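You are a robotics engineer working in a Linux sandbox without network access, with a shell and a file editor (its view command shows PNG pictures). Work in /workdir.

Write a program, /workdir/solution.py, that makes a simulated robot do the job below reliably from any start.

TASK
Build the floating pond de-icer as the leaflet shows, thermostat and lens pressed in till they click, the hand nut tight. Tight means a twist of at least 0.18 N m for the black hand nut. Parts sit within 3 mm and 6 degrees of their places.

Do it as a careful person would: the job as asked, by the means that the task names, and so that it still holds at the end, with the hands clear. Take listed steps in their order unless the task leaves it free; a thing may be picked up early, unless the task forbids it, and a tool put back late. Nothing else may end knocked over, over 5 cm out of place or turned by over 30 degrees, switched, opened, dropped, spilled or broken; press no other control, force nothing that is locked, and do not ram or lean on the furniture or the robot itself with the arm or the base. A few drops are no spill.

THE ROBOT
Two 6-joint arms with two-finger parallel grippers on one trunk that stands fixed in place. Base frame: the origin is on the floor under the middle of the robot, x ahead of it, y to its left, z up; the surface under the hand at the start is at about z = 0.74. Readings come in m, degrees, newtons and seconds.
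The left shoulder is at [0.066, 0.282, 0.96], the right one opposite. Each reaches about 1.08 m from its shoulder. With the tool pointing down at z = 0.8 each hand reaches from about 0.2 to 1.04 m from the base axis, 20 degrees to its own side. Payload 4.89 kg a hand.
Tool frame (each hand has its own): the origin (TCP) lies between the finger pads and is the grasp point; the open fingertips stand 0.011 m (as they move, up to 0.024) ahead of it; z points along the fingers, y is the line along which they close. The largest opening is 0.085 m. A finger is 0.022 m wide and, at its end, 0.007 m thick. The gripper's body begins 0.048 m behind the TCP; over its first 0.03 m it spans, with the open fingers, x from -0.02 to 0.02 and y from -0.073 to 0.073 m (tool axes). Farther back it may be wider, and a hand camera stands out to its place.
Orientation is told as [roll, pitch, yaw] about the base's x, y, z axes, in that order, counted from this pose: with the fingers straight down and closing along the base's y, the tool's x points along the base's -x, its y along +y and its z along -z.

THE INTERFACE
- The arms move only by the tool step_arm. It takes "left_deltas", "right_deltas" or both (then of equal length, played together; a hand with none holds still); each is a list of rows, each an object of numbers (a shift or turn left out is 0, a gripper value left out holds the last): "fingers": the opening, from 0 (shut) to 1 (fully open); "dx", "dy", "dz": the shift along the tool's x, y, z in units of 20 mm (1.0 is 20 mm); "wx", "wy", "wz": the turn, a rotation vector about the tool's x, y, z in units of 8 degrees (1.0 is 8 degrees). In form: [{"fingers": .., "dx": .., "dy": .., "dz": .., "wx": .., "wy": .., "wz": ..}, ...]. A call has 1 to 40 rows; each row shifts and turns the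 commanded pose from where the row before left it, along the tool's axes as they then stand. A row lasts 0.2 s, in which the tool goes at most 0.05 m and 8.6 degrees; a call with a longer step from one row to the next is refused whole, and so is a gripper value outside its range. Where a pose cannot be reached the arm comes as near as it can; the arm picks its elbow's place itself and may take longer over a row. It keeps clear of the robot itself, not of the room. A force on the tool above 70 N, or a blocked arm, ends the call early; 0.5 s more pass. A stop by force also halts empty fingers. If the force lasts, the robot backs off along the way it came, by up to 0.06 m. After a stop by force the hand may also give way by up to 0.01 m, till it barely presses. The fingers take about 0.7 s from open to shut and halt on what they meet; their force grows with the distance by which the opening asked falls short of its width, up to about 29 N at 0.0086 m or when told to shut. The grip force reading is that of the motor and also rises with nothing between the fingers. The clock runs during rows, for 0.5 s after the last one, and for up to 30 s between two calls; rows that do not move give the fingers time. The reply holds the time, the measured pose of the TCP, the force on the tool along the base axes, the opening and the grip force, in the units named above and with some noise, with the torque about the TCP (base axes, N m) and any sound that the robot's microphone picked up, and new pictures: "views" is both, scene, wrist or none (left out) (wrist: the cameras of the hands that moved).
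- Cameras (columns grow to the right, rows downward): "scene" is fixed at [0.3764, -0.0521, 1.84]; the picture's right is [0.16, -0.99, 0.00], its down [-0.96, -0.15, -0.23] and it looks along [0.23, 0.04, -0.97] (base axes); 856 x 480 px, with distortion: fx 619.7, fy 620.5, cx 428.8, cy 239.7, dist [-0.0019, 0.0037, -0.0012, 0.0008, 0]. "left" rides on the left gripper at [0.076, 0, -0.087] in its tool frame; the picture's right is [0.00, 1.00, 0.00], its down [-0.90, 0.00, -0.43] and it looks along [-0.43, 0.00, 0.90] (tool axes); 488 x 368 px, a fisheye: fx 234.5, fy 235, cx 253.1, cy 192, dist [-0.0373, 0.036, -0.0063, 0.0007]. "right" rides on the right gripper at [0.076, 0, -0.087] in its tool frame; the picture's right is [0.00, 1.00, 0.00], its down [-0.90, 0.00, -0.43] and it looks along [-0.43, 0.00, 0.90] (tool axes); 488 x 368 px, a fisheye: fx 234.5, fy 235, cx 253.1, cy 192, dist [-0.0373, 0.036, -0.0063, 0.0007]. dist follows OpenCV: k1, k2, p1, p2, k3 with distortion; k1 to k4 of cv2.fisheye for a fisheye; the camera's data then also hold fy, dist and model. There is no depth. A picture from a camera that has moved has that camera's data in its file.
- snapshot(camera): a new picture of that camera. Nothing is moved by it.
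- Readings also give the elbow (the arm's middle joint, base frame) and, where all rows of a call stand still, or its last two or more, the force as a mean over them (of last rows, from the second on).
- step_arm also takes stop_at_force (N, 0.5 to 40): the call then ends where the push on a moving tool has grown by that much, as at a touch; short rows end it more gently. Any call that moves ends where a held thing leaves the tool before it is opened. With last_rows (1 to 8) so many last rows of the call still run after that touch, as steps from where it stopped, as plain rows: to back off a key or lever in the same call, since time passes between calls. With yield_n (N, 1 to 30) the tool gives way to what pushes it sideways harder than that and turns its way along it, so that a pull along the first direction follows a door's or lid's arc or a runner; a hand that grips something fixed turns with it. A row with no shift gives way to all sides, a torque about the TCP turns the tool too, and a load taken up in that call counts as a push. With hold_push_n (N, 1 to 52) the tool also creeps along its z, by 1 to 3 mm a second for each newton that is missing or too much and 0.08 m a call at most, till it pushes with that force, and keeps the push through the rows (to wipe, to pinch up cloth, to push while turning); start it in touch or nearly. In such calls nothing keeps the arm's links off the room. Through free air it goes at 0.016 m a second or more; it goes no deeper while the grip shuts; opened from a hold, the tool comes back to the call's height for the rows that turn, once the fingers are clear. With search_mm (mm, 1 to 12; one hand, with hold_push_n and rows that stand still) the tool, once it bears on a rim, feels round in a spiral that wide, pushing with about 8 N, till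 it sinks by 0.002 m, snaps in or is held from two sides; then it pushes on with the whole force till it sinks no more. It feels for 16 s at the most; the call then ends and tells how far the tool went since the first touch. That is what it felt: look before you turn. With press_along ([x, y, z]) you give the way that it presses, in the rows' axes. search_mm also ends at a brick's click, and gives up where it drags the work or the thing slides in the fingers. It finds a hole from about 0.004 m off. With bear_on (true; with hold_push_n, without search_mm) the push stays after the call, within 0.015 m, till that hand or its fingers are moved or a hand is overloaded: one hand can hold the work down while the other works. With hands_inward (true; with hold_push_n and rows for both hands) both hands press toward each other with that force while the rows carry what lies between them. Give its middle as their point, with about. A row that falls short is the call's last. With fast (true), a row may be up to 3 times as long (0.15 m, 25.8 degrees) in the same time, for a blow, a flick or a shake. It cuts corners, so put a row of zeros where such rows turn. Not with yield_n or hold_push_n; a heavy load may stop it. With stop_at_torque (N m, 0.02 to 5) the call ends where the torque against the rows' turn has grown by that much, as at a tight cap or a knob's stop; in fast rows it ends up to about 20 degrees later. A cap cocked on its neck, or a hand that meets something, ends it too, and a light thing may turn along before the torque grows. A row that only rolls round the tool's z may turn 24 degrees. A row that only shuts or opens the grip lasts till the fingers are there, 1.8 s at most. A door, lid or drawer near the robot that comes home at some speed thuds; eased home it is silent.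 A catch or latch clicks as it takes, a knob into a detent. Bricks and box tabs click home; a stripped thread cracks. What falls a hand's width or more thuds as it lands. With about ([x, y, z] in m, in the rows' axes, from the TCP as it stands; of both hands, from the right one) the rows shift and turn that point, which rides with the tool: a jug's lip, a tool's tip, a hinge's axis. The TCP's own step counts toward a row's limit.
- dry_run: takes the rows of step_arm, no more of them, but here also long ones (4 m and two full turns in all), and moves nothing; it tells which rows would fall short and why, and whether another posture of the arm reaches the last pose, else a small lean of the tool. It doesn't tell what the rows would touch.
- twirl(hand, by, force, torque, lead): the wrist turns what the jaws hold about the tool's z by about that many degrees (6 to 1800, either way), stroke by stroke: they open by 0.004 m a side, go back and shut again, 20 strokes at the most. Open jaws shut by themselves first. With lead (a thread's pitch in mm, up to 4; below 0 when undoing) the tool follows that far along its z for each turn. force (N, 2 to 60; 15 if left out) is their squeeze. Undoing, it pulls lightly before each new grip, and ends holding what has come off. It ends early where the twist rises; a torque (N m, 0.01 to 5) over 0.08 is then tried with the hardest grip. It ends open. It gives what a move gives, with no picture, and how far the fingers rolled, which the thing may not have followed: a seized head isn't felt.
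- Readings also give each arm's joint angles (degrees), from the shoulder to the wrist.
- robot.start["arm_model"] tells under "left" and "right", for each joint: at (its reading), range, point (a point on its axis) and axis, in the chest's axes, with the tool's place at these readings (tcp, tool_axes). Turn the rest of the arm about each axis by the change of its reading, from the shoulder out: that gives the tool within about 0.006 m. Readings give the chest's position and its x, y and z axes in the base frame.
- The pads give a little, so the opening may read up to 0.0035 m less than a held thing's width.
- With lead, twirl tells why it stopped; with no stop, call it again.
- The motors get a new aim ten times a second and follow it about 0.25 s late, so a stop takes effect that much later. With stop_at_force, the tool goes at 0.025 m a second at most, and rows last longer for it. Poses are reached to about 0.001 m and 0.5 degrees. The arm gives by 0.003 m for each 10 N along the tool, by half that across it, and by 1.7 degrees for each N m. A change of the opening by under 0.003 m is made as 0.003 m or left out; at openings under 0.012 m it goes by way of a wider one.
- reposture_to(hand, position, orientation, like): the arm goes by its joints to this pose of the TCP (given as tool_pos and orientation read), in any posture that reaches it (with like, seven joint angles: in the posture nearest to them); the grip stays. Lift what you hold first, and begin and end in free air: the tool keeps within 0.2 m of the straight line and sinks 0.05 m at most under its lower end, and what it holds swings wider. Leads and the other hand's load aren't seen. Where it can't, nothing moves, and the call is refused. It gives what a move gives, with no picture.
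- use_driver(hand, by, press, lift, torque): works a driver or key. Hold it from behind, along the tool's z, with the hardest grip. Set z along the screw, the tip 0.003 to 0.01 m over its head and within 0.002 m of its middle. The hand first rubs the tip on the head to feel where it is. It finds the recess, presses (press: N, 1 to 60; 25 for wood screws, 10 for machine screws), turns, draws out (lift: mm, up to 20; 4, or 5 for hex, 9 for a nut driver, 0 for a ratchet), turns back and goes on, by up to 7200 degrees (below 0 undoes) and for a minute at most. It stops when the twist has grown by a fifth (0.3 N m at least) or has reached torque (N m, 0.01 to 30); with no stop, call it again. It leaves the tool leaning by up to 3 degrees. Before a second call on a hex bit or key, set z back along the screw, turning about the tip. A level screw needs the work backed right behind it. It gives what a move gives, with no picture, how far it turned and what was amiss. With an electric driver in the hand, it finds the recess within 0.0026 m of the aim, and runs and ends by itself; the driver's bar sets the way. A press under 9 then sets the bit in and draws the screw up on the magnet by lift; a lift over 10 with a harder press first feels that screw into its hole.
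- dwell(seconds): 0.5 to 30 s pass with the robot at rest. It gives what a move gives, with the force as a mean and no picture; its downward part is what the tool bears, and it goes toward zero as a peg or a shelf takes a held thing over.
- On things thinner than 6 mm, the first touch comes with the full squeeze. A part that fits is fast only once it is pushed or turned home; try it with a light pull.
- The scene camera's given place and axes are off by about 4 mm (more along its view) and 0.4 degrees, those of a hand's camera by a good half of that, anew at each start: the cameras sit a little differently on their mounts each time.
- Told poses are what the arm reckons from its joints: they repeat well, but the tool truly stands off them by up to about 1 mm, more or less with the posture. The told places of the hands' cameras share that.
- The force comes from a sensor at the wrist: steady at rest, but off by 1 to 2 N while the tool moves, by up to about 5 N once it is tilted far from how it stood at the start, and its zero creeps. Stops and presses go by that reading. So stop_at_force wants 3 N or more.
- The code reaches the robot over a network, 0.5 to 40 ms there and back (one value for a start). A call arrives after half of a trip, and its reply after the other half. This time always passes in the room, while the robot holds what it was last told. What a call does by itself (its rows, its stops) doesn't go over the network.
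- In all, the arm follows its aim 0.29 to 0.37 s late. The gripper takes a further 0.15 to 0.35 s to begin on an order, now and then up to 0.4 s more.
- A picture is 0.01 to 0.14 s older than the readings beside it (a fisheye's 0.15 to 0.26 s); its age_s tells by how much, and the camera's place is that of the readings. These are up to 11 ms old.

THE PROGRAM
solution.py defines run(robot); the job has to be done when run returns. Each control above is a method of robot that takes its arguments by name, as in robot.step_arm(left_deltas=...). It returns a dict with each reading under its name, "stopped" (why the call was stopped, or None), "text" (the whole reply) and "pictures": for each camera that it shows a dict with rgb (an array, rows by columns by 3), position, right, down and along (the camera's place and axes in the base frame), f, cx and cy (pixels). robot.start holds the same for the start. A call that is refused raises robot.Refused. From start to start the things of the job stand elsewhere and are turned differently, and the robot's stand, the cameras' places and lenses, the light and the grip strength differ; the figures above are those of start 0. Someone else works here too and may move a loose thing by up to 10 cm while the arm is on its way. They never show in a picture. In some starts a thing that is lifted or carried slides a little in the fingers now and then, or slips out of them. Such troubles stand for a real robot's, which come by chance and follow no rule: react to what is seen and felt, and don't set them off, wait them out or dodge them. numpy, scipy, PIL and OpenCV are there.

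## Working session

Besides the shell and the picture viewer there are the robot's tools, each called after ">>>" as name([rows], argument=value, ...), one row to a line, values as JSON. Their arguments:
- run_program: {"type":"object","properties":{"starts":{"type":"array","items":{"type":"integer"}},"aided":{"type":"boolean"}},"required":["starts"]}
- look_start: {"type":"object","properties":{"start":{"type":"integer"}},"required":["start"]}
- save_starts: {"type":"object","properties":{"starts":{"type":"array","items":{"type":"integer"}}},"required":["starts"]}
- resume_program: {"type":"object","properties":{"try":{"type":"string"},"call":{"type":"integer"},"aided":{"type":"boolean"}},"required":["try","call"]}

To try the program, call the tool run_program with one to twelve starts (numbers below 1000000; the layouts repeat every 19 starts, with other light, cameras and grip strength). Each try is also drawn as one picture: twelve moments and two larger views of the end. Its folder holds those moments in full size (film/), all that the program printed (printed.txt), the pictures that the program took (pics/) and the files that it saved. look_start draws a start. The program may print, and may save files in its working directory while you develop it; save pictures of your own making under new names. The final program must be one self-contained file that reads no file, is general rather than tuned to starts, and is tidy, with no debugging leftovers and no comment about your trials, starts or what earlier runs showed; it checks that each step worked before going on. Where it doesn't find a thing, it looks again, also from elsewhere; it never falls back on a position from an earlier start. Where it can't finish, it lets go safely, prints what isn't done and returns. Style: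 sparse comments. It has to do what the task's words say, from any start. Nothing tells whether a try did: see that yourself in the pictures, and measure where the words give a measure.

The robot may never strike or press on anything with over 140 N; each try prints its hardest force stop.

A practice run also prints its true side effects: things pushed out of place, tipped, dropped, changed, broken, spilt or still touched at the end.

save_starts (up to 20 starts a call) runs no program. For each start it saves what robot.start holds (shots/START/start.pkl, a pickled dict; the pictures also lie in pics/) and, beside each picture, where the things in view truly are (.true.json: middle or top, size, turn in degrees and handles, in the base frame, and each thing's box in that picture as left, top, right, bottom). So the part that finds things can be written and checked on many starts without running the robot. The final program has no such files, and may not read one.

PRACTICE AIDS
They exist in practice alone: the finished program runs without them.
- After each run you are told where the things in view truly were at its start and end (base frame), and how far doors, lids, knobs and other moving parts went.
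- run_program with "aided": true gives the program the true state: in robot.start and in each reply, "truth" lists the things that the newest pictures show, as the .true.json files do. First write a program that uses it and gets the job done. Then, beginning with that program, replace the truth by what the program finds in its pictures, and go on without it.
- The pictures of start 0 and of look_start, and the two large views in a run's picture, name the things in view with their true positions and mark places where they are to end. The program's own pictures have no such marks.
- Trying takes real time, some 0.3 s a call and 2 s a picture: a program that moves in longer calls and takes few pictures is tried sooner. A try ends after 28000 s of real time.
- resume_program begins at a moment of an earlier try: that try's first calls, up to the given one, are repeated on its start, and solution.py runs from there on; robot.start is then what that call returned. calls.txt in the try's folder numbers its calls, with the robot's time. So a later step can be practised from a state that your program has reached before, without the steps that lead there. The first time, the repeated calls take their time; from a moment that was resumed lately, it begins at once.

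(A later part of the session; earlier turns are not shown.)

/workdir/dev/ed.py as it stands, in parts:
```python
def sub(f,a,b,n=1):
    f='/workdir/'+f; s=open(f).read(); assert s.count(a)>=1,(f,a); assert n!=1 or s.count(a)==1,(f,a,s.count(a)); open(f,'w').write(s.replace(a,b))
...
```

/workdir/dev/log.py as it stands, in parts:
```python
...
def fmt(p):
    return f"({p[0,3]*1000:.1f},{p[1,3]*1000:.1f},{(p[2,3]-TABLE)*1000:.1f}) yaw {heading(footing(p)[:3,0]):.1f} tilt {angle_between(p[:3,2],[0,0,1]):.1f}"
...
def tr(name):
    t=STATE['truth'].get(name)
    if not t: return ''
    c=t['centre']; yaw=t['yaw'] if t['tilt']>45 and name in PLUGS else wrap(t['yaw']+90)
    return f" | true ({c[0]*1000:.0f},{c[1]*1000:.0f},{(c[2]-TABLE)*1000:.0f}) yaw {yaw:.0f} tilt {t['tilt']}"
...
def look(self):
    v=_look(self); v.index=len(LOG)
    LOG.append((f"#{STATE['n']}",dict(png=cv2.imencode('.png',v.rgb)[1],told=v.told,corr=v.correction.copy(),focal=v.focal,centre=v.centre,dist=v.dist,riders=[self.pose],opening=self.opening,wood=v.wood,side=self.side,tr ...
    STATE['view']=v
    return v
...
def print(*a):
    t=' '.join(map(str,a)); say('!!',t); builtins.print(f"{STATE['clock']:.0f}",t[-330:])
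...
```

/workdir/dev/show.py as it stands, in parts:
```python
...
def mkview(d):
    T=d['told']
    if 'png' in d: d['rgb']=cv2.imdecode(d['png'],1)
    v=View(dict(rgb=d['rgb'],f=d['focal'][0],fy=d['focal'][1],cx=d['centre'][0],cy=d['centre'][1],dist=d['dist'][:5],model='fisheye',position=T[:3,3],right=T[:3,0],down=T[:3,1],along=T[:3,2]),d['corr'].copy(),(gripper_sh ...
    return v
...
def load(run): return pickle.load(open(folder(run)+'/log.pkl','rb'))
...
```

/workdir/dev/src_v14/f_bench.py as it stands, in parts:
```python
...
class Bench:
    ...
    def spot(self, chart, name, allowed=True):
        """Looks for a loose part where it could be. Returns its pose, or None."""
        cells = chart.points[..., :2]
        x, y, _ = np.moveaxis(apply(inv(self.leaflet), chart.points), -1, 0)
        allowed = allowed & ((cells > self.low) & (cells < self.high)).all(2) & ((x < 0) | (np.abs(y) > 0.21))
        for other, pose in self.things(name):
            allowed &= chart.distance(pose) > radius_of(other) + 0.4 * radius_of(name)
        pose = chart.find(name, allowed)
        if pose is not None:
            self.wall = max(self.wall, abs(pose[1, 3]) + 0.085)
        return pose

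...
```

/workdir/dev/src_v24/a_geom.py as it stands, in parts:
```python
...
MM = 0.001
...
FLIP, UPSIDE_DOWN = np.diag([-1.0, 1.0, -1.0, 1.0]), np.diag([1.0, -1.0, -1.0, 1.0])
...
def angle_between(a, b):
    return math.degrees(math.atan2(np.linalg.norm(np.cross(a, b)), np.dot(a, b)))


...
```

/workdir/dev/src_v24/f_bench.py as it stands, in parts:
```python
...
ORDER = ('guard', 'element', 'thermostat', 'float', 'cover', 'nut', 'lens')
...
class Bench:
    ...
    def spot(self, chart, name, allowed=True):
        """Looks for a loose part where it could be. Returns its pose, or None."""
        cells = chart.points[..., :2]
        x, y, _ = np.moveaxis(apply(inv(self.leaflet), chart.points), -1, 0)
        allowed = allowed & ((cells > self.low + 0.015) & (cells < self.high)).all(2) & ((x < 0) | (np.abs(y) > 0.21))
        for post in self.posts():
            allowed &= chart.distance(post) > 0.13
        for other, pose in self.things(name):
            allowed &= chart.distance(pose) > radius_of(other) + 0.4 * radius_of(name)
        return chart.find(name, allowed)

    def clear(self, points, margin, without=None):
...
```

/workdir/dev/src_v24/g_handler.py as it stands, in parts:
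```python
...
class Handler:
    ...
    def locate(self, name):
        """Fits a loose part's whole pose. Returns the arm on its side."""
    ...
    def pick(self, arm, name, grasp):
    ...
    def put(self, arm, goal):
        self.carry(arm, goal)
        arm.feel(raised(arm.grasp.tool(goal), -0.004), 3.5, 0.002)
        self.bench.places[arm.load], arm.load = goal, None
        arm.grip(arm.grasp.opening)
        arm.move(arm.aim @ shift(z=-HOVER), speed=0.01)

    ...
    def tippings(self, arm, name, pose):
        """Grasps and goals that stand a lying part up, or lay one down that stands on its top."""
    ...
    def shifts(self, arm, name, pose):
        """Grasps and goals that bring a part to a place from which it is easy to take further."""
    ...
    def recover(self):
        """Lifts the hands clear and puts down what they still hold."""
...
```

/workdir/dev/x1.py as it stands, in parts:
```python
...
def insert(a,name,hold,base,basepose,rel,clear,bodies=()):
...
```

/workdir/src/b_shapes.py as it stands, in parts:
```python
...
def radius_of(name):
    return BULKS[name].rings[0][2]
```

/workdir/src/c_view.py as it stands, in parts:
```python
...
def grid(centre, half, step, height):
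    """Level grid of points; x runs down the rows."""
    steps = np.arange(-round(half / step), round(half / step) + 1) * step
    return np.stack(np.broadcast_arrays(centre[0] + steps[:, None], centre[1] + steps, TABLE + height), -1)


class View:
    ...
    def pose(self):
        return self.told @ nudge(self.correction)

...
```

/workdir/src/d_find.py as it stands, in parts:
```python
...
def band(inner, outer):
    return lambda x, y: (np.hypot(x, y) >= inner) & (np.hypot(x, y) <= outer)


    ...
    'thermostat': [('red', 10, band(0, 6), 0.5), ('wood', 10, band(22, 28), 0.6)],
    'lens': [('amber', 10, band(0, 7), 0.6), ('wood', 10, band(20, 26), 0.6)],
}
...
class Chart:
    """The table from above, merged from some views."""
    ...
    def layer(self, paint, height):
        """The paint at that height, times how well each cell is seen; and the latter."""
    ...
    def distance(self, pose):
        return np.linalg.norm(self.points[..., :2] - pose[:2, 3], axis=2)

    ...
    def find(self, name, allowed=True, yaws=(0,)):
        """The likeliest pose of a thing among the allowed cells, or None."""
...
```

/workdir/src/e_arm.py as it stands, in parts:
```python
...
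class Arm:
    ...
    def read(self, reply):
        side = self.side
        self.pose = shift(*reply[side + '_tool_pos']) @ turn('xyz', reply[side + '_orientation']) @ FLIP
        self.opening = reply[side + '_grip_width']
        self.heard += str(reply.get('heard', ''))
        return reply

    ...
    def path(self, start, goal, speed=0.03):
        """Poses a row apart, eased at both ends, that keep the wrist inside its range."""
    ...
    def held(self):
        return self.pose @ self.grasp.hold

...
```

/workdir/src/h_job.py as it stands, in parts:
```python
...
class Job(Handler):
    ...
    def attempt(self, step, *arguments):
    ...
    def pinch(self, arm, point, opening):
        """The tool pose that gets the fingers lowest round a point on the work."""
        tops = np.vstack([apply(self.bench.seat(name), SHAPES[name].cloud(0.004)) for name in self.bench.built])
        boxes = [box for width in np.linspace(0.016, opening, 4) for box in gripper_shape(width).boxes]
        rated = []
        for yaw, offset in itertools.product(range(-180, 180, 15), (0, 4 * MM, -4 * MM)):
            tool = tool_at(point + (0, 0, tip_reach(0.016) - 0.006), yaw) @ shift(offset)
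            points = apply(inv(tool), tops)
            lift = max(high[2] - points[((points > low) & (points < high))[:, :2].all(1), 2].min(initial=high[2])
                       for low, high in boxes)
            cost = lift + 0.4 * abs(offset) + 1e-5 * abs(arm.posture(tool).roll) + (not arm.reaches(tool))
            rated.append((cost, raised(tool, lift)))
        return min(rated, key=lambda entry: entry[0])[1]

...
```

```bash
cd /workdir && cat dev/h_drop.py dev/h_flip.py dev/log.py dev/show.py dev/t_ud.py dev/ov.py dev/stats.py dev/ed.py
```

```text
# ======== practice hook: lets small parts go over the work ========
_lu=Job.line_up; DROPS=collections.Counter()
def line_up(self,arm,part):
    name=arm.load
    if name in SMALLS and DROPS[name]<(2 if name=='thermostat' else 3):
        DROPS[name]+=1
        rng=np.random.default_rng(int(STATE['clock']*10))
        r=(0.066 if name=='thermostat' else 0.075)*math.sqrt(rng.uniform(0.15,1)); a=rng.uniform(0,2*np.pi)
        over=self.over_seat(arm); over=shift(*(self.bench.work-over@arm.grasp.hold)[:2,3]+(r*math.cos(a),r*math.sin(a)))@over
        self.travel(arm,over)
        arm.feel(raised(over,-0.06 if name=='thermostat' else -0.04*rng.uniform(0.5,1)),4,0.003)
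        say('DROP',name,np.round([r*1000,math.degrees(a)]),fmt(arm.held()))
        arm.grip(0.06)
        raise Setback('TEST drop')
    return _lu(self,arm,part)
Job.line_up=line_up
_holds=Arm.holds
def build(self):
    self.attempt(self.survey, ORDER); self.attempt(self.set_out); self.attempt(self.settle_in)
    def force(pitch):
        for _ in range(6):
            arm=self.locate('nut'); pose=self.bench.places['nut']
            if abs(angle_between(pose[:3,2],[0,0,1])-pitch)<10: return
            fake=pose@UPSIDE_DOWN if lying(pose) and pitch==180 else pose
            self.mounting_grasp=lambda *a:True
            g,goal=next(itertools.chain(self.tippings(arm,'nut',fake),self.shifts(arm,'nut',fake))); del self.mounting_grasp
            if fake is not pose: g=g._replace(hold=g.hold@UPSIDE_DOWN); goal=goal@UPSIDE_DOWN
            if pitch==35: goal=resting('nut',*goal[:2,3],heading(goal[:3,2]),35)@inv(resting('nut',*goal[:2,3],heading(goal[:3,2]),90))@goal
            self.pick(arm,'nut',g); self.put(arm,goal)
    for pitch in (180,):
        self.attempt(force,pitch)
        print('FORCED', fmt(self.bench.places['nut']))
        del self.bench.places['nut']
        arm=self.attempt(self.fetch,'nut')
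        print('FETCHED'); self.attempt(self.fit_hold,arm,arm.look()); self.recover()
Job.build=build

# ======== practice-only logging layer ========
import pickle, time, traceback
LOG=[]; STATE={'clock':0,'truth':{},'n':0}
def fmt(p):
    return f"({p[0,3]*1000:.1f},{p[1,3]*1000:.1f},{(p[2,3]-TABLE)*1000:.1f}) yaw {heading(footing(p)[:3,0]):.1f} tilt {angle_between(p[:3,2],[0,0,1]):.1f}"
def fs(p):
    s=step_of(p); return str(np.round(np.r_[s[:3]*1000,np.degrees(s[3:])],1).tolist())
TRACE=[]
def say(*a): TRACE.append(' '.join([f"{STATE['clock']:7.1f}",*map(str,a)]))
def tr(name):
    t=STATE['truth'].get(name)
    if not t: return ''
    c=t['centre']; yaw=t['yaw'] if t['tilt']>45 and name in PLUGS else wrap(t['yaw']+90)
    return f" | true ({c[0]*1000:.0f},{c[1]*1000:.0f},{(c[2]-TABLE)*1000:.0f}) yaw {yaw:.0f} tilt {t['tilt']}"
import re
def short(t):
    t=re.sub(r'stopped in row (\d+) \(\w+ hand\): ',r'r\1 ',t)
    return re.sub('the (force on the tool changed by as much|torque grew by the amount).*','ok',t)[:300]
class Spy:
    def __init__(s,r): s._r=r
    def __getattr__(s,k):
        a=getattr(s._r,k)
        if k not in ('step_arm','snapshot'): return a
        def f(**kw):
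            r=a(**kw); STATE['n']+=1; STATE['clock']=r.get('clock',STATE['clock']); STATE['reply']=r
            if k=='snapshot':
                STATE['truth']={}
                for t in r.get('truth') or []:
                    for n in ORDER:
                        if t['name'].endswith(n): STATE['truth'][n]=t
            else:
                ex=[l for l in r['text'].split('\n') if not l.startswith(('left','right','chest','clock','stopped in row'))]
                side='left' if 'left_deltas' in kw else 'right'
                if r['stopped'] or ex: say(f"   >> #{STATE['n']}",side,{q:v for q,v in kw.items() if 'deltas' not in q},short(r['stopped'] or ''),ex,'z %.1f'%((r[side+'_tool_pos'][2]-TABLE)*1000),'F',r[side+'_force'],'Tz',r[side+'_wrist_torque'][2],'w',r[side+'_grip_width'])
            return r
        return f
def dump():
    pickle.dump(LOG,open('log.pkl','wb')); open('trace.txt','w').write('\n'.join(TRACE)+'\n')
_look=Arm.look
def look(self):
    v=_look(self); v.index=len(LOG)
    LOG.append((f"#{STATE['n']}",dict(png=cv2.imencode('.png',v.rgb)[1],told=v.told,corr=v.correction.copy(),focal=v.focal,centre=v.centre,dist=v.dist,riders=[self.pose],opening=self.opening,wood=v.wood,side=self.side,truth=STATE['truth'],load=self.load,hold=self.grasp.hold if self.load else None,things=JOB[0].bench.things()),[]))
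    STATE['view']=v
    return v
Arm.look=look
def note(v,name,pose): LOG[v.index][2].append((name,pose))
_fl=fit_level
def fit_level(view,name,pose,bodies=(),span=4,twist=0):
    p,m=_fl(view,name,pose,bodies,span,twist); note(view,name,p)
    say(f'  v{view.index} fit',name,fmt(p),f'm {m:.2f} moved {apart(p,pose)*1000:.1f}',tr(name)); return p,m
_fp=fit_plug
def fit_plug(view,name,pose,*a):
    p,q=_fp(view,name,pose,*a); note(view,name,p)
    o=Outline(view,name,p,True); l=o.rate(p)-o.settle(p@FLIP,1)[1]
    say(f'  v{view.index} plug',name,fmt(p),f'q {q:.2f} lead {l:.1f}',tr(name)); return p,q
def wrap_method(cls,name,after=None,before=True):
    old=getattr(cls,name)
    def new(self,*a,**k):
        if before: say(name,f"#{STATE['n']}",*[x.side if isinstance(x,Arm) else x if isinstance(x,(str,int,float)) else fmt(x) if isinstance(x,np.ndarray) and x.ndim==2 else '' for x in a])
        r=old(self,*a,**k)
        if after: after(self,r,*a,**k)
        return r
    setattr(cls,name,new)
for n in ('mount','relocate','put','recover','click','run_down','tighten','set_out','settle_in','find_work','bring','line_up','release','centre_float','glance','move_work','make_room','retrieve'):
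    if hasattr(Job,n): wrap_method(Job,n)
wrap_method(Job,'survey',lambda s,r,*a:say('  ',s.bench.low,s.bench.leaflet is not None and fmt(s.bench.leaflet),{n:np.round(p[:2,3],3).tolist() for n,p in s.bench.places.items()}))
wrap_method(Job,'calibrate',lambda s,r,arm,g:say('  corr',np.round(arm.correction*np.array([1000]*3+[57.3]*3),2),fmt(r)))
wrap_method(Job,'pick',lambda s,r,arm,n,g:say('  picked',fmt(arm.pose@FLIP),'w',arm.opening))
def _st(s,r,arm,n):
    p=s.bench.places[n]
    if n in PLUGS: note(STATE['view'],n,p); say(f"  v{STATE['view'].index} study",n,fmt(p),'doubt %.1f'%r,tr(n))
wrap_method(Job,'study',_st,False)
wrap_method(Job,'lower',lambda s,r,arm,*a,**k:say('  lowered gap %.1f'%(s.gap(arm)*1000)),False)
wrap_method(Job,'nut_rise',lambda s,r,arm,*a,**k:say('  nut rise %.1f'%(r*1000)),False)
_fh=Job.fit_hold
def fit_hold(self,arm,view,*a,**k):
    h=arm.held()
    try: r=_fh(self,arm,view,*a,**k)
    except Setback: note(view,arm.load,h); say(f'  v{view.index} hold',arm.load,'[failed]',fmt(h),tr(arm.load)); raise
    p=arm.held(); note(view,arm.load,p)
    F=arm.pose@shift(z=tip_reach(arm.opening)-6*MM)
    say(f'  v{view.index} hold',arm.load,fs(inv(F)@p@inv(h)@F),fmt(p),tr(arm.load)); return r
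Job.fit_hold=fit_hold
def _pt(p): return None if p is None else np.round((p-(0,0,TABLE))*1000,1).tolist()
_pw=plug_on_work; _nw=nut_on_work
def plug_on_work(name,views,*a):
    p=_pw(name,views,*a); say(f'  v{views[0].index} stray',name,_pt(p),tr(name)); return p
def nut_on_work(view,*a):
    p=_nw(view,*a); say(f'  v{view.index} stray nut',_pt(p),tr('nut')); return p
JOB=[]; NOTES=[]
import builtins
def print(*a):
    t=' '.join(map(str,a)); say('!!',t); builtins.print(f"{STATE['clock']:.0f}",t[-330:])
_init=Job.__init__
def init(self,robot): _init(self,robot); JOB.append(self)
Job.__init__=init
_run=run
def run(robot):
    try: _run(Spy(robot))
    except Exception: print(traceback.format_exc())
    finally:
        builtins.print('END %.0f s, cpu %.0f calls %d views %d'%(STATE['clock'],time.process_time(),STATE['n'],len(LOG))); dump()
import sys,pickle,glob
sys.path.insert(0,'/workdir/dev')
from vis import grid as grid_,save
for f in sorted(glob.glob('/workdir/src/[a-y]_*.py')): exec(open(f).read())
def mkview(d):
    T=d['told']
    if 'png' in d: d['rgb']=cv2.imdecode(d['png'],1)
    v=View(dict(rgb=d['rgb'],f=d['focal'][0],fy=d['focal'][1],cx=d['centre'][0],cy=d['centre'][1],dist=d['dist'][:5],model='fisheye',position=T[:3,3],right=T[:3,0],down=T[:3,1],along=T[:3,2]),d['corr'].copy(),(gripper_shape(d.get('opening',.016)),d['riders'][0]),d.get('wood'))
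    return v
def overlay(v,items,tag='',size=400,minr=35,dots=True,first=False):
    pts=[]
    for i,(n,p) in enumerate(items):
        t=Trace(v,SHAPES[n],p,[(SHAPES[m],q) for j,(m,q) in enumerate(items) if j!=i])
        if len(t.points): pts.append(t.project(p)[0])
    if not pts: pts=[np.array([[100,20.],[400,300]])]
    uv=pts[0] if first else np.vstack(pts); c=(uv.max(0)+uv.min(0))/2; k=size*.45/max(minr,(uv.max(0)-uv.min(0)).max()/2)
    im=cv2.warpAffine(v.rgb,np.array([[k,0,size/2-k*c[0]],[0,k,size/2-k*c[1]]]),(size,size),flags=cv2.INTER_CUBIC)
    im=(255*(im/255)**.75).astype(np.uint8)
    for j,q in enumerate(pts if dots else []):
        for p in (q-c)*k+size/2: cv2.circle(im,(int(round(p[0])),int(round(p[1]))),1,[(0,255,0),(0,128,255),(255,0,255)][j%3],-1)
    cv2.putText(im,tag,(3,14),0,.5,(255,255,0),1)
    return im
def folder(run):
    r,_,st=str(run).partition(':')
    return glob.glob(f'/workdir/runs/{int(r):03d}_start{st or "*"}')[0]
def load(run): return pickle.load(open(folder(run)+'/log.pkl','rb'))
if __name__=='__main__':
    L=load(sys.argv[1])
    if len(sys.argv)==2: print([(i,l[0],l[2][0][0] if l[2] else '') for i,l in enumerate(L)])
    else:
        idx=eval(sys.argv[2]); size=int(sys.argv[3]) if len(sys.argv)>3 else 320
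        save("a",grid_([overlay(mkview(L[i][1]),L[i][2],f'{i} {L[i][0]}',size) for i in idx],1600//size))
import sys; sys.path.insert(0,'/workdir/dev')
from show import *
ims=[]
for run,idx in (('27:84',[65,86,87,88,97,98,99,100]),('27:83',[39,51,52,54,60,63]),('27:85',[35,36])):
    L=load(run)
    for i in idx:
        v=mkview(L[i][1]); t=L[i][1]['truth'].get('thermostat')
        if not t: continue
        c=v.project(np.array(t['centre'])); k=5
        im=cv2.warpAffine(v.rgb,np.array([[k,0,100-k*c[0]],[0,k,100-k*c[1]]]),(200,200),flags=cv2.INTER_CUBIC); cv2.putText(im,f'{run} {i}',(3,14),0,.5,(255,255,0),1)
        r=cv2.warpAffine(np.uint8(np.dstack([v.paints['red'],v.paints['grey'],v.paints['wood']])*255),np.array([[k,0,100-k*c[0]],[0,k,100-k*c[1]]]),(200,200))
        ims.append(np.vstack([im,r]))
save('a',grid_(ims,8))
import sys; sys.path.insert(0,'/workdir/dev')
from show import *
def draw(l,size=400,tag='',name=None,dots=True):
    v=mkview(l[1]); items=[it for it in l[2] if name in (None,it[0])]
    last={n:p for n,p in items}
    if not last: return cv2.resize(v.rgb,(size,size))
    pts=[]
    for n,p in last.items():
        if n in PLUGS:
            q=[]
            for s in SMALLS[n].sections:
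                h=cv2.convexHull(v.project(apply(p,s)).astype(np.float32))[:,0]
                q+= [a+(b-a)*t for a,b in zip(h,np.roll(h,1,0)) for t in np.linspace(0,1,1+int(np.linalg.norm(b-a)/2),endpoint=False)]
            pts.append(np.array(q))
        else:
            t=Trace(v,SHAPES[n],p,[(SHAPES[m],q) for m,q in [*l[1].get('things',[]),*last.items()] if m!=n])
            if len(t.points): pts.append(t.project(p)[0])
    if not pts: return cv2.resize(v.rgb,(size,size))
    uv=np.vstack(pts); c=(uv.max(0)+uv.min(0))/2; k=size*.45/max(30,(uv.max(0)-uv.min(0)).max()/2)
    im=cv2.warpAffine(v.rgb,np.array([[k,0,size/2-k*c[0]],[0,k,size/2-k*c[1]]]),(size,size),flags=cv2.INTER_CUBIC)
    im=(255*(im/255)**.7).astype(np.uint8)
    for j,q in enumerate(pts if dots else []):
        for p in (q-c)*k+size/2: cv2.circle(im,(int(round(p[0])),int(round(p[1]))),1,[(0,255,0),(0,128,255),(255,0,255)][j%3],-1)
    cv2.putText(im,tag,(3,14),0,.5,(255,255,0),1)
    return im
if __name__=='__main__':
    size=int(sys.argv[1]); ims=[]
    for a in sys.argv[2:]:
        run,idx,*name=a.split('/'); L=load(run)
        for i in eval(idx+','):
            if name==['raw']: 
                im=mkview(L[i][1]).rgb.copy(); cv2.putText(im,f'{run} v{i}',(3,14),0,.5,(255,255,0),1); im=cv2.resize(im,(size,size*368//488)); ims.append(np.vstack([im,np.zeros((size-len(im),size,3),np.uint8)]))
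            else: ims.append(draw(L[i],size,f'{run} v{i}',*name))
    save('a',grid_(ims,min(len(ims),1600//size)))
import sys,glob,re,numpy as np,collections,os
M=collections.defaultdict(list)
for r in sys.argv[1:]:
  for d in sorted(glob.glob(f'/workdir/runs/{int(r):03d}_*')):
    f=d+'/trace.txt' if os.path.exists(d+'/trace.txt') else d+'/printed.txt'
    part=''; tag=d.split('/')[-1].replace('_start',':').lstrip('0'); ctx=''
    for l in open(f):
        w=l.split()
        if len(w)>3 and w[1]=='mount': part=w[3]
        if len(w)>2 and w[1] in('mount','click','screw','tighten','set_out','settle_in','pick','find_work','put'): ctx=w[1]
        m=re.search(r'v(\d+) (fit|plug|study|hold) (\w+) (?:\[.*\] )?\(([-\d.]+),([-\d.]+),([-\d.]+)\) yaw ([-\d.]+) tilt ([\d.]+)(.*)',l)
        if m:
            v,k,n=m[1],m[2],m[3]; rest=m[9]; key=f'{k} {n}'+(' work' if k=='fit' and ctx=='find_work' else '')
            t=re.search(r'true \(([-\d]+),([-\d]+),([-\d]+)\) yaw ([-\d]+) tilt (\d+)',rest)
            for q in ('m','q','lead'):
                x=re.search(rf' {q} ([\d.]+)',rest)
                if x: M[key+' '+q+(' lying' if q=='lead' and float(m[8])==90 else '')].append((float(x[1]),f'{tag}/{v}'))
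            if t: M[key+' err'].append((-np.hypot(float(m[4])-float(t[1]),float(m[5])-float(t[2])),f'{tag}/{v}'))
            if t and k=='plug' and abs(float(m[8])-float(t[5]))>20: print('STATE',tag,l.strip())
            if t and k=='plug' and t[5]=='90' and min(abs((float(m[7])-float(t[4])+o+180)%360-180) for o in (0,90,-90))>100: print('DIR',tag,l.strip())
        m=re.search(r'(lowered|pushed) gap ([-\d.]+)',l)
        if m and float(m[2])<8.9: M[f'gap {part}'].append((-float(m[2]),tag))
for k in sorted(M):
    a=sorted(M[k]); x=np.array([v for v,_ in a]); s=-1 if k.endswith('err') or k.startswith('gap') else 1
    print(f'{k:28s} n={len(a):3d} med {s*np.median(x):6.2f} best {s*x[-1]:6.2f} worst',' '.join(f'{s*v:.2f}@{t}' for v,t in a[:4]))
def sub(f,a,b,n=1):
    f='/workdir/'+f; s=open(f).read(); assert s.count(a)>=1,(f,a); assert n!=1 or s.count(a)==1,(f,a,s.count(a)); open(f,'w').write(s.replace(a,b))
def between(f,a,b,new):
    f='/workdir/'+f; s=open(f).read(); i=s.index(a); j=s.index(b,i) if b else len(s); open(f,'w').write(s[:i]+new+s[j:])
```

```bash
cd /workdir && grep -n "survey\|glance\|!!\|DROP\|plug thermostat\|retrieve\|stray" runs/027_start84/trace.txt | cut -c1-220 | head -70; echo; grep -n "survey\|glance\|!!\|DROP\|plug thermostat\|retrieve\|stray" runs/027_start83/trace.txt | cut -c1-220 | head -70
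```

```text
1:    0.0 survey #0 
4:   12.6 glance #8 guard
17:   66.8 glance #31 guard
25:  103.8 glance #45 element
50:  157.7 glance #73 thermostat
51:  162.8   v26 plug thermostat (575.9,-285.3,8.0) yaw 26.0 tilt 90.0 q 1.24 lead 115.9  | true (576,-284,8) yaw 25 tilt 90
52:  166.0   v27 plug thermostat (575.6,-285.2,8.0) yaw 26.0 tilt 90.0 q 1.23 lead 121.5  | true (576,-284,8) yaw 25 tilt 90
60:  194.1 glance #89 thermostat
61:  199.6   v30 plug thermostat (576.6,-285.2,12.5) yaw 0.0 tilt 0.0 q 0.96 lead 257.5  | true (576,-285,12) yaw -19 tilt 0
62:  202.8   v31 plug thermostat (576.1,-285.1,12.5) yaw 0.0 tilt 0.0 q 0.99 lead 319.6  | true (576,-285,12) yaw -19 tilt 0
69:  228.7 DROP thermostat [46. 89.] (563.1,47.0,72.0) yaw -1.4 tilt 0.2
70:  230.4 !! Trying again: TEST drop.
75:  240.4   v35 stray thermostat [561.2, 23.7, 17.0]  | true (563,28,8) yaw 159 tilt 90
76:  240.4 retrieve #113 right thermostat 
78:  260.7 glance #118 thermostat
79:  270.5 survey #121 
84:  334.6 glance #147 thermostat
85:  334.6 survey #147 
87:  356.2   v52 plug thermostat (563.4,29.6,8.0) yaw -112.5 tilt 90.0 q 1.27 lead 136.2  | true (563,28,8) yaw 159 tilt 90
88:  359.4   v53 plug thermostat (563.0,29.6,8.0) yaw -112.8 tilt 90.0 q 1.21 lead 125.0  | true (563,28,8) yaw 159 tilt 90
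96:  389.7 glance #172 thermostat
97:  392.6   v56 plug thermostat (499.6,251.6,8.0) yaw 3.7 tilt 90.0 q 1.19 lead 114.8  | true (500,251,8) yaw -90 tilt 90
98:  395.9   v57 plug thermostat (498.3,252.3,8.0) yaw -0.8 tilt 90.0 q 1.13 lead 101.4  | true (500,251,8) yaw -90 tilt 90
106:  423.9 glance #188 thermostat
107:  428.8   v60 plug thermostat (497.9,252.4,12.5) yaw 0.0 tilt 0.0 q 0.95 lead 256.3  | true (498,252,12) yaw 54 tilt 0
108:  432.0   v61 plug thermostat (497.4,252.4,12.5) yaw 0.0 tilt 0.0 q 1.00 lead 324.1  | true (498,252,12) yaw 54 tilt 0
116:  457.7 DROP thermostat [ 47. 344.] (586.9,-133.6,79.1) yaw -0.9 tilt 0.1
117:  459.2 !! Trying again: TEST drop.
122:  476.4   v65 stray thermostat None  | true (546,-146,13) yaw 32 tilt 180
123:  476.4 glance #213 thermostat
124:  478.9 survey #215 
129:  543.5 glance #241 thermostat
130:  543.5 survey #241 
131:  576.9 !! Trying again: the thermostat is nowhere to be seen.
136:  590.4   v86 stray thermostat None  | true (546,-146,13) yaw 32 tilt 180
137:  590.4 glance #264 thermostat
138:  590.4 survey #264 
140:  612.0 survey #275 
145:  671.5 glance #301 thermostat
146:  671.5 survey #301 
147:  705.4 !! Trying again: the thermostat is nowhere to be seen.
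152:  718.9   v111 stray thermostat None  | true (546,-148,13) yaw 33 tilt 180
153:  718.9 glance #324 thermostat
154:  718.9 survey #324 
159:  783.0 glance #350 thermostat
160:  783.0 survey #350 
161:  816.6 !! Trying again: the thermostat is nowhere to be seen.
162:  816.6 !! Not done: thermostat, float, cover, nut, lens (the thermostat is nowhere to be seen).

1:    0.0 survey #0 
4:   12.0 glance #8 guard
17:   68.2 glance #32 guard
25:   98.0 glance #45 element
50:  155.2 glance #73 thermostat
51:  161.0   v26 plug thermostat (706.9,-205.9,8.0) yaw -9.8 tilt 90.0 q 1.27 lead 124.2  | true (707,-206,8) yaw -11 tilt 90
52:  164.2   v27 plug thermostat (706.4,-205.6,8.0) yaw -11.5 tilt 90.0 q 1.23 lead 123.7  | true (707,-206,8) yaw -11 tilt 90
60:  192.4 glance #90 thermostat
61:  196.8   v30 plug thermostat (501.9,-248.5,8.0) yaw -44.5 tilt 90.0 q 1.36 lead 141.3  | true (501,-249,8) yaw 45 tilt 90
62:  200.0   v31 plug thermostat (501.7,-248.3,8.0) yaw -43.5 tilt 90.0 q 1.24 lead 130.3  | true (501,-249,8) yaw 45 tilt 90
70:  228.3 glance #106 thermostat
71:  233.0   v34 plug thermostat (503.7,-249.2,12.5) yaw 0.0 tilt 0.0 q 0.96 lead 267.3  | true (502,-249,12) yaw -149 tilt 0
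72:  236.1   v35 plug thermostat (503.0,-248.9,12.5) yaw 0.0 tilt 0.0 q 0.99 lead 319.8  | true (502,-249,12) yaw -149 tilt 0
80:  261.8 DROP thermostat [ 52. 339.] (510.3,121.2,77.0) yaw -2.0 tilt 0.1
81:  263.5 !! Trying again: TEST drop.
86:  272.2   v39 stray thermostat None  | true (456,117,13) yaw -169 tilt 180
87:  272.2 glance #130 thermostat
88:  280.9 survey #133 
93:  345.6 glance #159 thermostat
94:  345.6 survey #159 
95:  378.9 !! Trying again: the thermostat is nowhere to be seen.
100:  392.3   v60 stray thermostat None  | true (456,117,13) yaw -169 tilt 180
101:  392.3 glance #182 thermostat
102:  392.3 survey #182 
107:  455.2 glance #208 thermostat
108:  455.2 survey #208 
109:  488.7 !! Trying again: the thermostat is nowhere to be seen.
114:  502.8   v80 stray thermostat None  | true (456,117,13) yaw -169 tilt 180
115:  502.8 glance #231 thermostat
116:  502.8 survey #231 
121:  566.5 glance #257 thermostat
122:  566.5 survey #257 
123:  599.5 !! Trying again: the thermostat is nowhere to be seen.
124:  599.5 !! Not done: thermostat, float, cover, nut, lens (the thermostat is nowhere to be seen).
```

```bash
cd /workdir && cat > dev/t_inv.py <<'EOF'
import sys; sys.path.insert(0,'/workdir/dev')
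from show import *
def score(chart,pattern):
    x,y,_=np.moveaxis(grid((0,0),0.11,chart.CELL,0)/MM,-1,0); s=1; parts=[]
    for paint,h,region,share in pattern:
        k=np.float32(region(x,y)/region(x,y).sum())
        have,shown=(cv2.filter2D(i,-1,k,borderType=cv2.BORDER_CONSTANT) for i in chart.layer(paint,h))
        r=have/np.maximum(shown,.5); parts.append(r); s=s*np.interp(r/share,(0,1,2),(0,1,1.15))
    return s,parts
PATS={'a':[('grey',25,band(0,5),0.6),('wood',25,band(16,26),0.6)],'b':[('light',25,band(0,5),0.6),('wood',25,band(16,26),0.6)],
      'c':[('solid',22,band(0,6),0.7),('wood',15,band(18,26),0.7),('red',6,band(0,12),0.1)]}
for run in ('27:83','27:84'):
    L=load(run)
    print(run,[(i,l[0]) for i,l in enumerate(L)][36:])
    break
for run,sets in (('27:83',[[52],[53,54,55,56],[52,53,54,55,56,57,58,59],[63,64,65,66]]),('27:84',[[87,88,89,90],[97,98,99,100],[76,77,78,79]])):
    L=load(run)
    for idx in sets:
        vs=[mkview(L[i][1]) for i in idx]; t=next((L[i][1]['truth']['thermostat'] for i in idx if 'thermostat' in L[i][1]['truth']),None)
        if not t: print(run,idx,'no truth'); continue
        ch=Chart(vs,(0.72,0),0.75); d=np.linalg.norm(ch.points[...,:2]-t['centre'][:2],axis=2)
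        ok=(ch.points[...,0]>0.35)&(ch.points[...,0]<0.95)&(np.abs(ch.points[...,1])<0.55)
        for n,p in L[idx[0]][1]['things']:
            if n!='thermostat': ok&=ch.distance(p)>radius_of(n)+0.006
        for k,p in PATS.items():
            s,parts=score(ch,p); c=np.unravel_index((s*(d<0.012)).argmax(),s.shape); o=np.unravel_index((s*ok*(d>0.03)).argmax(),s.shape)
            print(run,idx,k,'true %.2f'%s[c],[round(float(q[c]),2) for q in parts],'d %.0f'%(d[c]*1000),'other %.2f'%s[o],np.round(ch.points[o][:2],3))
EOF
python3 dev/t_inv.py
```

```text
27:83 [(36, '#112'), (37, '#115'), (38, '#120'), (39, '#126'), (40, '#128'), (41, '#130'), (42, '#133'), (43, '#136'), (44, '#137'), (45, '#140'), (46, '#141'), (47, '#144'), (48, '#145'), (49, '#148'), (50, '#149'), (51, '#152'), (52, '#162'), (53, '#163'), (54, '#166'), (55, '#167'), (56, '#170'), (57, '#171'), (58, '#174'), (59, '#175'), (60, '#178'), (61, '#180'), (62, '#182'), (63, '#185'), (64, '#186'), (65, '#189'), (66, '#190'), (67, '#193'), (68, '#194'), (69, '#197'), (70, '#198'), (71, '#201'), (72, '#211'), (73, '#212'), (74, '#215'), (75, '#216'), (76, '#219'), (77, '#220'), (78, '#223'), (79, '#224'), (80, '#227'), (81, '#229'), (82, '#231'), (83, '#234'), (84, '#235'), (85, '#238'), (86, '#239'), (87, '#242'), (88, '#243'), (89, '#246'), (90, '#247'), (91, '#250'), (92, '#260'), (93, '#261'), (94, '#264'), (95, '#265'), (96, '#268'), (97, '#269'), (98, '#272'), (99, '#273')]
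27:83 [52] a true 1.21 [1.0, 1.0] d 3 other 1.10 [ 0.588 -0.156]
27:83 [52] b true 1.21 [1.0, 1.0] d 3 other 0.86 [ 0.888 -0.549]
27:83 [52] c true 0.04 [1.0, 1.0, 0.0] d 0 other 0.00 [ 0.591 -0.15 ]
27:83 [53, 54, 55, 56] a true 1.14 [0.83, 0.9] d 0 other 1.06 [0.855 0.219]
27:83 [53, 54, 55, 56] b true 1.10 [0.7, 0.89] d 4 other 1.06 [0.855 0.219]
27:83 [53, 54, 55, 56] c true 1.12 [0.85, 0.99, 0.11] d 3 other 0.00 [0.894 0.132]
27:83 [52, 53, 54, 55, 56, 57, 58, 59] a true 1.19 [0.96, 0.97] d 3 other 1.04 [ 0.882 -0.189]
27:83 [52, 53, 54, 55, 56, 57, 58, 59] b true 1.18 [0.92, 0.97] d 3 other 1.04 [ 0.882 -0.189]
27:83 [52, 53, 54, 55, 56, 57, 58, 59] c true 0.35 [0.96, 1.0, 0.03] d 3 other 0.00 [0.894 0.132]
27:83 [63, 64, 65, 66] a true 1.16 [0.85, 0.95] d 3 other 1.07 [0.855 0.219]
27:83 [63, 64, 65, 66] b true 1.14 [0.78, 0.95] d 3 other 1.07 [0.855 0.219]
27:83 [63, 64, 65, 66] c true 0.72 [0.85, 1.0, 0.07] d 3 other 0.00 [0.894 0.132]
27:84 [87, 88, 89, 90] a true 1.20 [1.0, 0.97] d 2 other 1.10 [ 0.846 -0.423]
27:84 [87, 88, 89, 90] b true 1.20 [1.0, 0.97] d 2 other 0.68 [ 0.807 -0.312]
27:84 [87, 88, 89, 90] c true 1.19 [0.98, 0.98, 0.14] d 1 other 0.00 [ 0.543 -0.078]
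27:84 [97, 98, 99, 100] a true 1.18 [0.97, 0.92] d 4 other 1.10 [ 0.945 -0.303]
27:84 [97, 98, 99, 100] b true 1.18 [1.0, 0.88] d 1 other 1.10 [ 0.945 -0.303]
27:84 [97, 98, 99, 100] c true 1.27 [1.0, 0.98, 0.18] d 1 other 0.00 [ 0.549 -0.081]
27:84 [76, 77, 78, 79] a true 0.34 [1.0, 0.18] d 4 other 1.11 [ 0.846 -0.423]
27:84 [76, 77, 78, 79] b true 0.33 [1.0, 0.18] d 1 other 1.08 [ 0.933 -0.072]
27:84 [76, 77, 78, 79] c true 0.06 [1.0, 0.19, 0.02] d 3 other 0.01 [0.582 0.006]
```

```bash
cd /workdir && cp -r src dev/src_v27 && python3 - <<'EOF'
exec(open('dev/ed.py').read())
sub('src/d_find.py',"""    'lens': [('amber', 10""","""    'upturned thermostat': [('light', 25, band(0, 5), 0.6), ('red', 6, band(0, 12), 0.03),
                            ('wood', 15, band(20, 26), 0.7)],
    'lens': [('amber', 10""")
sub('src/f_bench.py',"""        return chart.find(name, allowed)
""","""        pose = chart.find(name, allowed)
        return chart.find('upturned thermostat', allowed) if pose is None and name == 'thermostat' else pose
""")
sub('src/h_job.py',"(0, 4 * MM, -4 * MM)):","np.arange(-10, 11, 2.5) * MM):")
EOF
cat > dev/h_flip2.py <<'EOF'

def build(self):
    self.attempt(self.survey, ORDER); self.attempt(self.set_out); self.attempt(self.settle_in)
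    N='thermostat'
    def force(pitch):
        for _ in range(6):
            arm=self.locate(N); pose=self.bench.places[N]
            if abs(angle_between(pose[:3,2],[0,0,1])-pitch)<10: return
            fake=pose@UPSIDE_DOWN
            self.mounting_grasp=lambda *a:True
            g,goal=next(itertools.chain(self.tippings(arm,N,fake),self.shifts(arm,N,fake))); del self.mounting_grasp
            g=g._replace(hold=g.hold@UPSIDE_DOWN); goal=goal@UPSIDE_DOWN
            self.pick(arm,N,g); self.put(arm,goal)
    self.attempt(force,180)
    print('FORCED', fmt(self.bench.places[N]))
    del self.bench.places[N]
    arm=self.attempt(self.fetch,N)
    print('FETCHED',fmt(arm.held()),tr(N)); self.attempt(self.fit_hold,arm,arm.look()); self.recover()
    self.undone=[]
Job.build=build
EOF
dev/make.sh log dev/h_flip2.py
```

```text
1931 solution.py
```

>>> run_program(starts=[124,125,126,127,128,129], aided=true)

```text
start 124: the program ran to its end; ended at 348 s after 155 calls; force stops 0; side effects: none; picture: runs/028_start124/film.png
truly, at the start (base frame, m): slotted heater guard middle [0.593, 0.016, 0.79], turned 91.0 degrees; heating element middle [0.545, -0.173, 0.774], turned -86.0 degrees; ring float middle [0.529, 0.214, 0.759], turned -83.0 degrees; teal cover middle [0.717, -0.246, 0.748], turned -97.0 degrees; red thermostat middle [0.754, -0.016, 0.748], turned -180.0 degrees; black hand nut middle [0.661, -0.367, 0.749], turned -106.0 degrees; amber lens middle [0.811, 0.21, 0.748], turned 137.0 degrees
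truly, at the end (base frame, m): slotted heater guard middle [0.559, 0.0, 0.79], turned -89.0 degrees; heating element middle [0.545, -0.173, 0.774], turned -86.0 degrees; ring float middle [0.529, 0.214, 0.759], turned -83.0 degrees; teal cover middle [0.717, -0.246, 0.748], turned -97.0 degrees; red thermostat middle [0.48, -0.29, 0.752], turned 146.0 degrees; black hand nut middle [0.661, -0.367, 0.749], turned -106.0 degrees; amber lens middle [0.811, 0.21, 0.748], turned 137.0 degrees
179 FORCED (479.6,-291.4,12.5) yaw 180.0 tilt 180.0
333 FETCHED (480.2,-292.6,32.0) yaw -0.0 tilt 0.0  | true (480,-292,12) yaw -125 tilt 0
END 348 s, cpu 16 calls 155 views 47

start 125: the program ran to its end; ended at 333 s after 142 calls; force stops 0; side effects: none; picture: runs/028_start125/film.png
truly, at the start (base frame, m): slotted heater guard middle [0.739, -0.078, 0.79], turned -91.0 degrees; heating element middle [0.599, -0.239, 0.774], turned 164.0 degrees; ring float middle [0.728, 0.136, 0.759], turned -114.0 degrees; teal cover middle [0.808, -0.241, 0.748], turned 75.0 degrees; red thermostat middle [0.673, -0.47, 0.748], turned -164.0 degrees; black hand nut middle [0.705, -0.422, 0.749], turned -20.0 degrees; amber lens middle [0.872, 0.269, 0.748], turned 84.0 degrees; leaflet middle [0.999, -0.1, 0.873], turned -90.0 degrees
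truly, at the end (base frame, m): slotted heater guard middle [0.541, 0.0, 0.79], turned -91.0 degrees; heating element middle [0.599, -0.239, 0.774], turned 164.0 degrees; ring float middle [0.728, 0.136, 0.759], turned -114.0 degrees; teal cover middle [0.808, -0.241, 0.748], turned 75.0 degrees; red thermostat middle [0.46, -0.249, 0.752], turned -119.0 degrees; black hand nut middle [0.705, -0.422, 0.749], turned -20.0 degrees; amber lens middle [0.872, 0.269, 0.748], turned 84.0 degrees
188 FORCED (464.4,-272.0,12.5) yaw 180.0 tilt 180.0
317 FETCHED (460.2,-274.0,32.9) yaw 0.0 tilt 0.0  | true (460,-273,12) yaw -30 tilt 0
END 333 s, cpu 15 calls 142 views 43

start 126: the program ran to its end; ended at 377 s after 167 calls; force stops 0; side effects: none; picture: runs/028_start126/film.png
truly, at the start (base frame, m): slotted heater guard middle [0.711, -0.009, 0.79], turned 156.0 degrees; heating element middle [0.661, -0.264, 0.774], turned -88.0 degrees; ring float middle [0.707, 0.225, 0.759], turned 71.0 degrees; teal cover middle [0.844, -0.41, 0.748], turned -86.0 degrees; red thermostat middle [0.671, -0.424, 0.748], turned 7.0 degrees; black hand nut middle [0.615, -0.453, 0.749], turned -148.0 degrees; amber lens middle [0.836, -0.003, 0.748], turned -160.0 degrees
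truly, at the end (base frame, m): slotted heater guard middle [0.56, 0.0, 0.79], turned -89.0 degrees; heating element middle [0.661, -0.264, 0.774], turned -88.0 degrees; ring float middle [0.707, 0.225, 0.759], turned 71.0 degrees; teal cover middle [0.844, -0.41, 0.748], turned -86.0 degrees; red thermostat middle [0.499, -0.249, 0.752], turned 64.0 degrees; black hand nut middle [0.615, -0.453, 0.749], turned -148.0 degrees; amber lens middle [0.836, -0.003, 0.748], turned -160.0 degrees
204 FORCED (502.3,-252.0,12.5) yaw 180.0 tilt 180.0
362 FETCHED (499.1,-252.7,32.3) yaw 0.0 tilt 0.0  | true (498,-252,12) yaw 154 tilt 0
END 377 s, cpu 18 calls 167 views 52

start 127: the program ran to its end; ended at 392 s after 177 calls; force stops 0; side effects: none; picture: runs/028_start127/film.png
truly, at the start (base frame, m): slotted heater guard middle [0.795, 0.005, 0.79], turned -86.0 degrees; heating element middle [0.714, -0.177, 0.774], turned -134.0 degrees; ring float middle [0.706, 0.225, 0.759], turned -73.0 degrees; teal cover middle [0.608, -0.345, 0.748], turned -178.0 degrees; red thermostat middle [0.912, -0.12, 0.748], turned -94.0 degrees; black hand nut middle [0.852, -0.378, 0.749], turned -44.0 degrees; amber lens middle [1.001, 0.229, 0.748], turned -173.0 degrees
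truly, at the end (base frame, m): slotted heater guard middle [0.562, 0.0, 0.79], turned -91.0 degrees; heating element middle [0.714, -0.177, 0.774], turned -134.0 degrees; ring float middle [0.706, 0.225, 0.759], turned -73.0 degrees; teal cover middle [0.608, -0.345, 0.748], turned -178.0 degrees; red thermostat middle [0.5, -0.249, 0.752], turned 36.0 degrees; black hand nut middle [0.852, -0.378, 0.749], turned -44.0 degrees; amber lens middle [1.001, 0.229, 0.748], turned -173.0 degrees
204 FORCED (498.6,-252.7,12.5) yaw 180.0 tilt 180.0
376 FETCHED (499.7,-251.9,32.8) yaw 0.0 tilt 0.0  | true (499,-251,12) yaw 126 tilt 0
END 392 s, cpu 20 calls 177 views 57

start 128: the program ran to its end; ended at 411 s after 183 calls; force stops 0; side effects: none; picture: runs/028_start128/film.png
truly, at the start (base frame, m): slotted heater guard middle [0.772, 0.106, 0.79], turned -85.0 degrees; heating element middle [0.64, -0.063, 0.774], turned -153.0 degrees; ring float middle [0.763, 0.334, 0.759], turned -140.0 degrees; teal cover middle [0.802, -0.084, 0.748], turned -85.0 degrees; red thermostat middle [0.899, 0.112, 0.748], turned -25.0 degrees; black hand nut middle [0.735, -0.215, 0.749], turned -15.0 degrees; amber lens middle [0.853, 0.548, 0.748], turned -151.0 degrees
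truly, at the end (base frame, m): slotted heater guard middle [0.52, 0.101, 0.79], turned -94.0 degrees; heating element middle [0.64, -0.063, 0.774], turned -153.0 degrees; ring float middle [0.763, 0.334, 0.759], turned -140.0 degrees; teal cover middle [0.802, -0.084, 0.748], turned -85.0 degrees; red thermostat middle [0.5, 0.271, 0.752], turned 65.0 degrees; black hand nut middle [0.735, -0.215, 0.749], turned -15.0 degrees; amber lens middle [0.853, 0.548, 0.748], turned -151.0 degrees
131 Trying again: the thermostat has slipped out of the fingers.
245 FORCED (499.9,268.8,12.5) yaw 180.0 tilt 180.0
396 FETCHED (501.6,268.5,32.8) yaw 0.0 tilt 0.0  | true (501,270,12) yaw 155 tilt 0
END 411 s, cpu 20 calls 183 views 57

start 129: the program ran to its end; ended at 331 s after 155 calls; force stops 0; side effects: none; picture: runs/028_start129/film.png
truly, at the start (base frame, m): slotted heater guard middle [0.677, -0.061, 0.79], turned -82.0 degrees; heating element middle [0.506, -0.138, 0.774], turned -69.0 degrees; ring float middle [0.685, 0.156, 0.759], turned 175.0 degrees; teal cover middle [0.668, -0.31, 0.748], turned -128.0 degrees; red thermostat middle [0.792, 0.011, 0.748], turned 139.0 degrees; black hand nut middle [0.839, -0.327, 0.749], turned 172.0 degrees; amber lens middle [0.869, 0.2, 0.748], turned 14.0 degrees
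truly, at the end (base frame, m): slotted heater guard middle [0.48, 0.06, 0.79], turned -91.0 degrees; heating element middle [0.506, -0.138, 0.774], turned -69.0 degrees; ring float middle [0.685, 0.156, 0.759], turned 175.0 degrees; teal cover middle [0.668, -0.31, 0.748], turned -128.0 degrees; red thermostat middle [0.501, 0.25, 0.752], turned 127.0 degrees; black hand nut middle [0.839, -0.327, 0.749], turned 172.0 degrees; amber lens middle [0.869, 0.2, 0.748], turned 14.0 degrees
169 FORCED (497.7,251.0,12.5) yaw 180.0 tilt 180.0
316 FETCHED (499.1,251.5,32.6) yaw -0.0 tilt 0.0  | true (499,250,12) yaw -143 tilt 0
END 331 s, cpu 16 calls 155 views 47
```

```bash
cd /workdir && cat dev/slides.py; grep -h "Trying again" runs/0{1[4-9],2[0-6],28}_*/printed.txt | sed 's/^[0-9 .]*//' | sed 's/!! //' | sort | uniq -c | sort -rn | head -40
```

```text
import sys,glob,re,numpy as np
RISE=dict(element=34.3,float=19,cover=8.4,nut=0,thermostat=0,lens=0,guard=50)
for r in sys.argv[1:]:
  for d in sorted(glob.glob(f'/workdir/runs/{int(r):03d}_*')):
    tag=d.split('/')[-1].replace('_start',':').lstrip('0'); last=''; picks=0
    for l in open(d+'/trace.txt'):
        w=l.split()
        if len(w)>4 and w[1]=='pick': last=w[4]; picks+=1
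        if len(w)>2 and w[1]=='picked': t0=float(w[0])
        m=re.search(r'v(\d+) hold (\w+) (?:\[.*\] )?\(([-\d.]+),([-\d.]+),([-\d.]+)\) yaw ([-\d.]+) tilt ([\d.]+).*true \(([-\d]+),([-\d]+),([-\d]+)\) yaw ([-\d]+) tilt (\d+)',l)
        if m:
            e=np.array([float(m[k]) for k in (8,9,10)])-[float(m[k]) for k in (3,4,5)]-[0,0,RISE[m[2]]]
            if abs(e[2])>1.8 or np.hypot(*e[:2])>3 or int(m[12])>1: print(tag,w[0],'v'+m[1],m[2],'SLID',np.round(e,1),'tilt',m[12],'dt %.0f'%(float(w[0])-t0))
        if 'left the tool' in l and '>>' in l: print(tag,w[0],last,'SLIP dt %.1f'%(float(w[0])-t0),re.search(r' r\d+',l)[0],l[l.index('['):].strip()[:40])
    print(tag,'picks',picks)
     30 Trying again: the nut has moved.
     16 Trying again: the nut does not stay in view.
     12 Trying again: the thermostat has slipped out of the fingers.
     10 Trying again: the cover has slipped out of the fingers.
      9 Trying again: the element has slipped out of the fingers.
      8 Trying again: the nut has slipped out of the fingers.
      8 Trying again: the left arm stopped: stopped in row 26 (left hand): the arm was blocked (forearm on something outside); the commanded pose is now the measured one.
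      7 Trying again: the lens has slipped out of the fingers.
      7 Trying again: the cover does not go down.
      6 Trying again: the thermostat is nowhere to be seen.
      6 Trying again: the float has slid in the fingers.
      6 Trying again: TEST drop.
      5 Trying again: the nut has slid in the fingers.
      5 Trying again: the float has moved.
      5 Trying again: the element has moved.
      4 Trying again: the right arm fell short.
      4 Trying again: the left arm stopped: stopped in row 25 (left hand): the arm was blocked (forearm on something outside); the commanded pose is now the measured one.
      4 Trying again: the left arm fell short.
      4 Trying again: the float does not go down.
      4 Trying again: the element has slid in the fingers.
      2 Trying again: the views of the guard disagree.
      2 Trying again: the right arm stopped: stopped in row 16 (right hand): the held thing left the tool; the commanded pose is now the measured one.
      2 Trying again: the right arm stopped: stopped in row 15 (right hand): the held thing left the tool; the commanded pose is now the measured one.
      2 Trying again: the lens has moved.
      2 Trying again: the lens does not go down.
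      2 Trying again: the left arm stopped: stopped in row 24 (left hand): the arm was blocked (forearm on something outside); the commanded pose is now the measured one.
      2 Trying again: the element does not go down.
      1 Trying again: the work has slipped out of the fingers.
      1 Trying again: the thermostat has moved.
      1 Trying again: the right arm stopped: stopped in row 7 (right hand): the held thing left the tool; the commanded pose is now the measured one.
      1 Trying again: the right arm stopped: stopped in row 6 (right hand): the held thing left the tool; the commanded pose is now the measured one.
      1 Trying again: the right arm stopped: stopped in row 5 (right hand): the held thing left the tool; the commanded pose is now the measured one.
      1 Trying again: the right arm stopped: stopped in row 4 (right hand): the held thing left the tool; the commanded pose is now the measured one.
      1 Trying again: the right arm stopped: stopped in row 22 (right hand): the held thing left the tool; the commanded pose is now the measured one.
      1 Trying again: the right arm stopped: stopped in row 14 (right hand): the held thing left the tool; the commanded pose is now the measured one.
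      1 Trying again: the right arm stopped: stopped in row 13 (right hand): the held thing left the tool; the commanded pose is now the measured one.
      1 Trying again: the right arm stopped: stopped in row 11 (right hand): the held thing left the tool; the commanded pose is now the measured one.
      1 Trying again: the right arm stopped: stopped in row 10 (right hand): the held thing left the tool; the commanded pose is now the measured one.
      1 Trying again: the nut is not at its seat.
      1 Trying again: the nut does not lie as expected.
```

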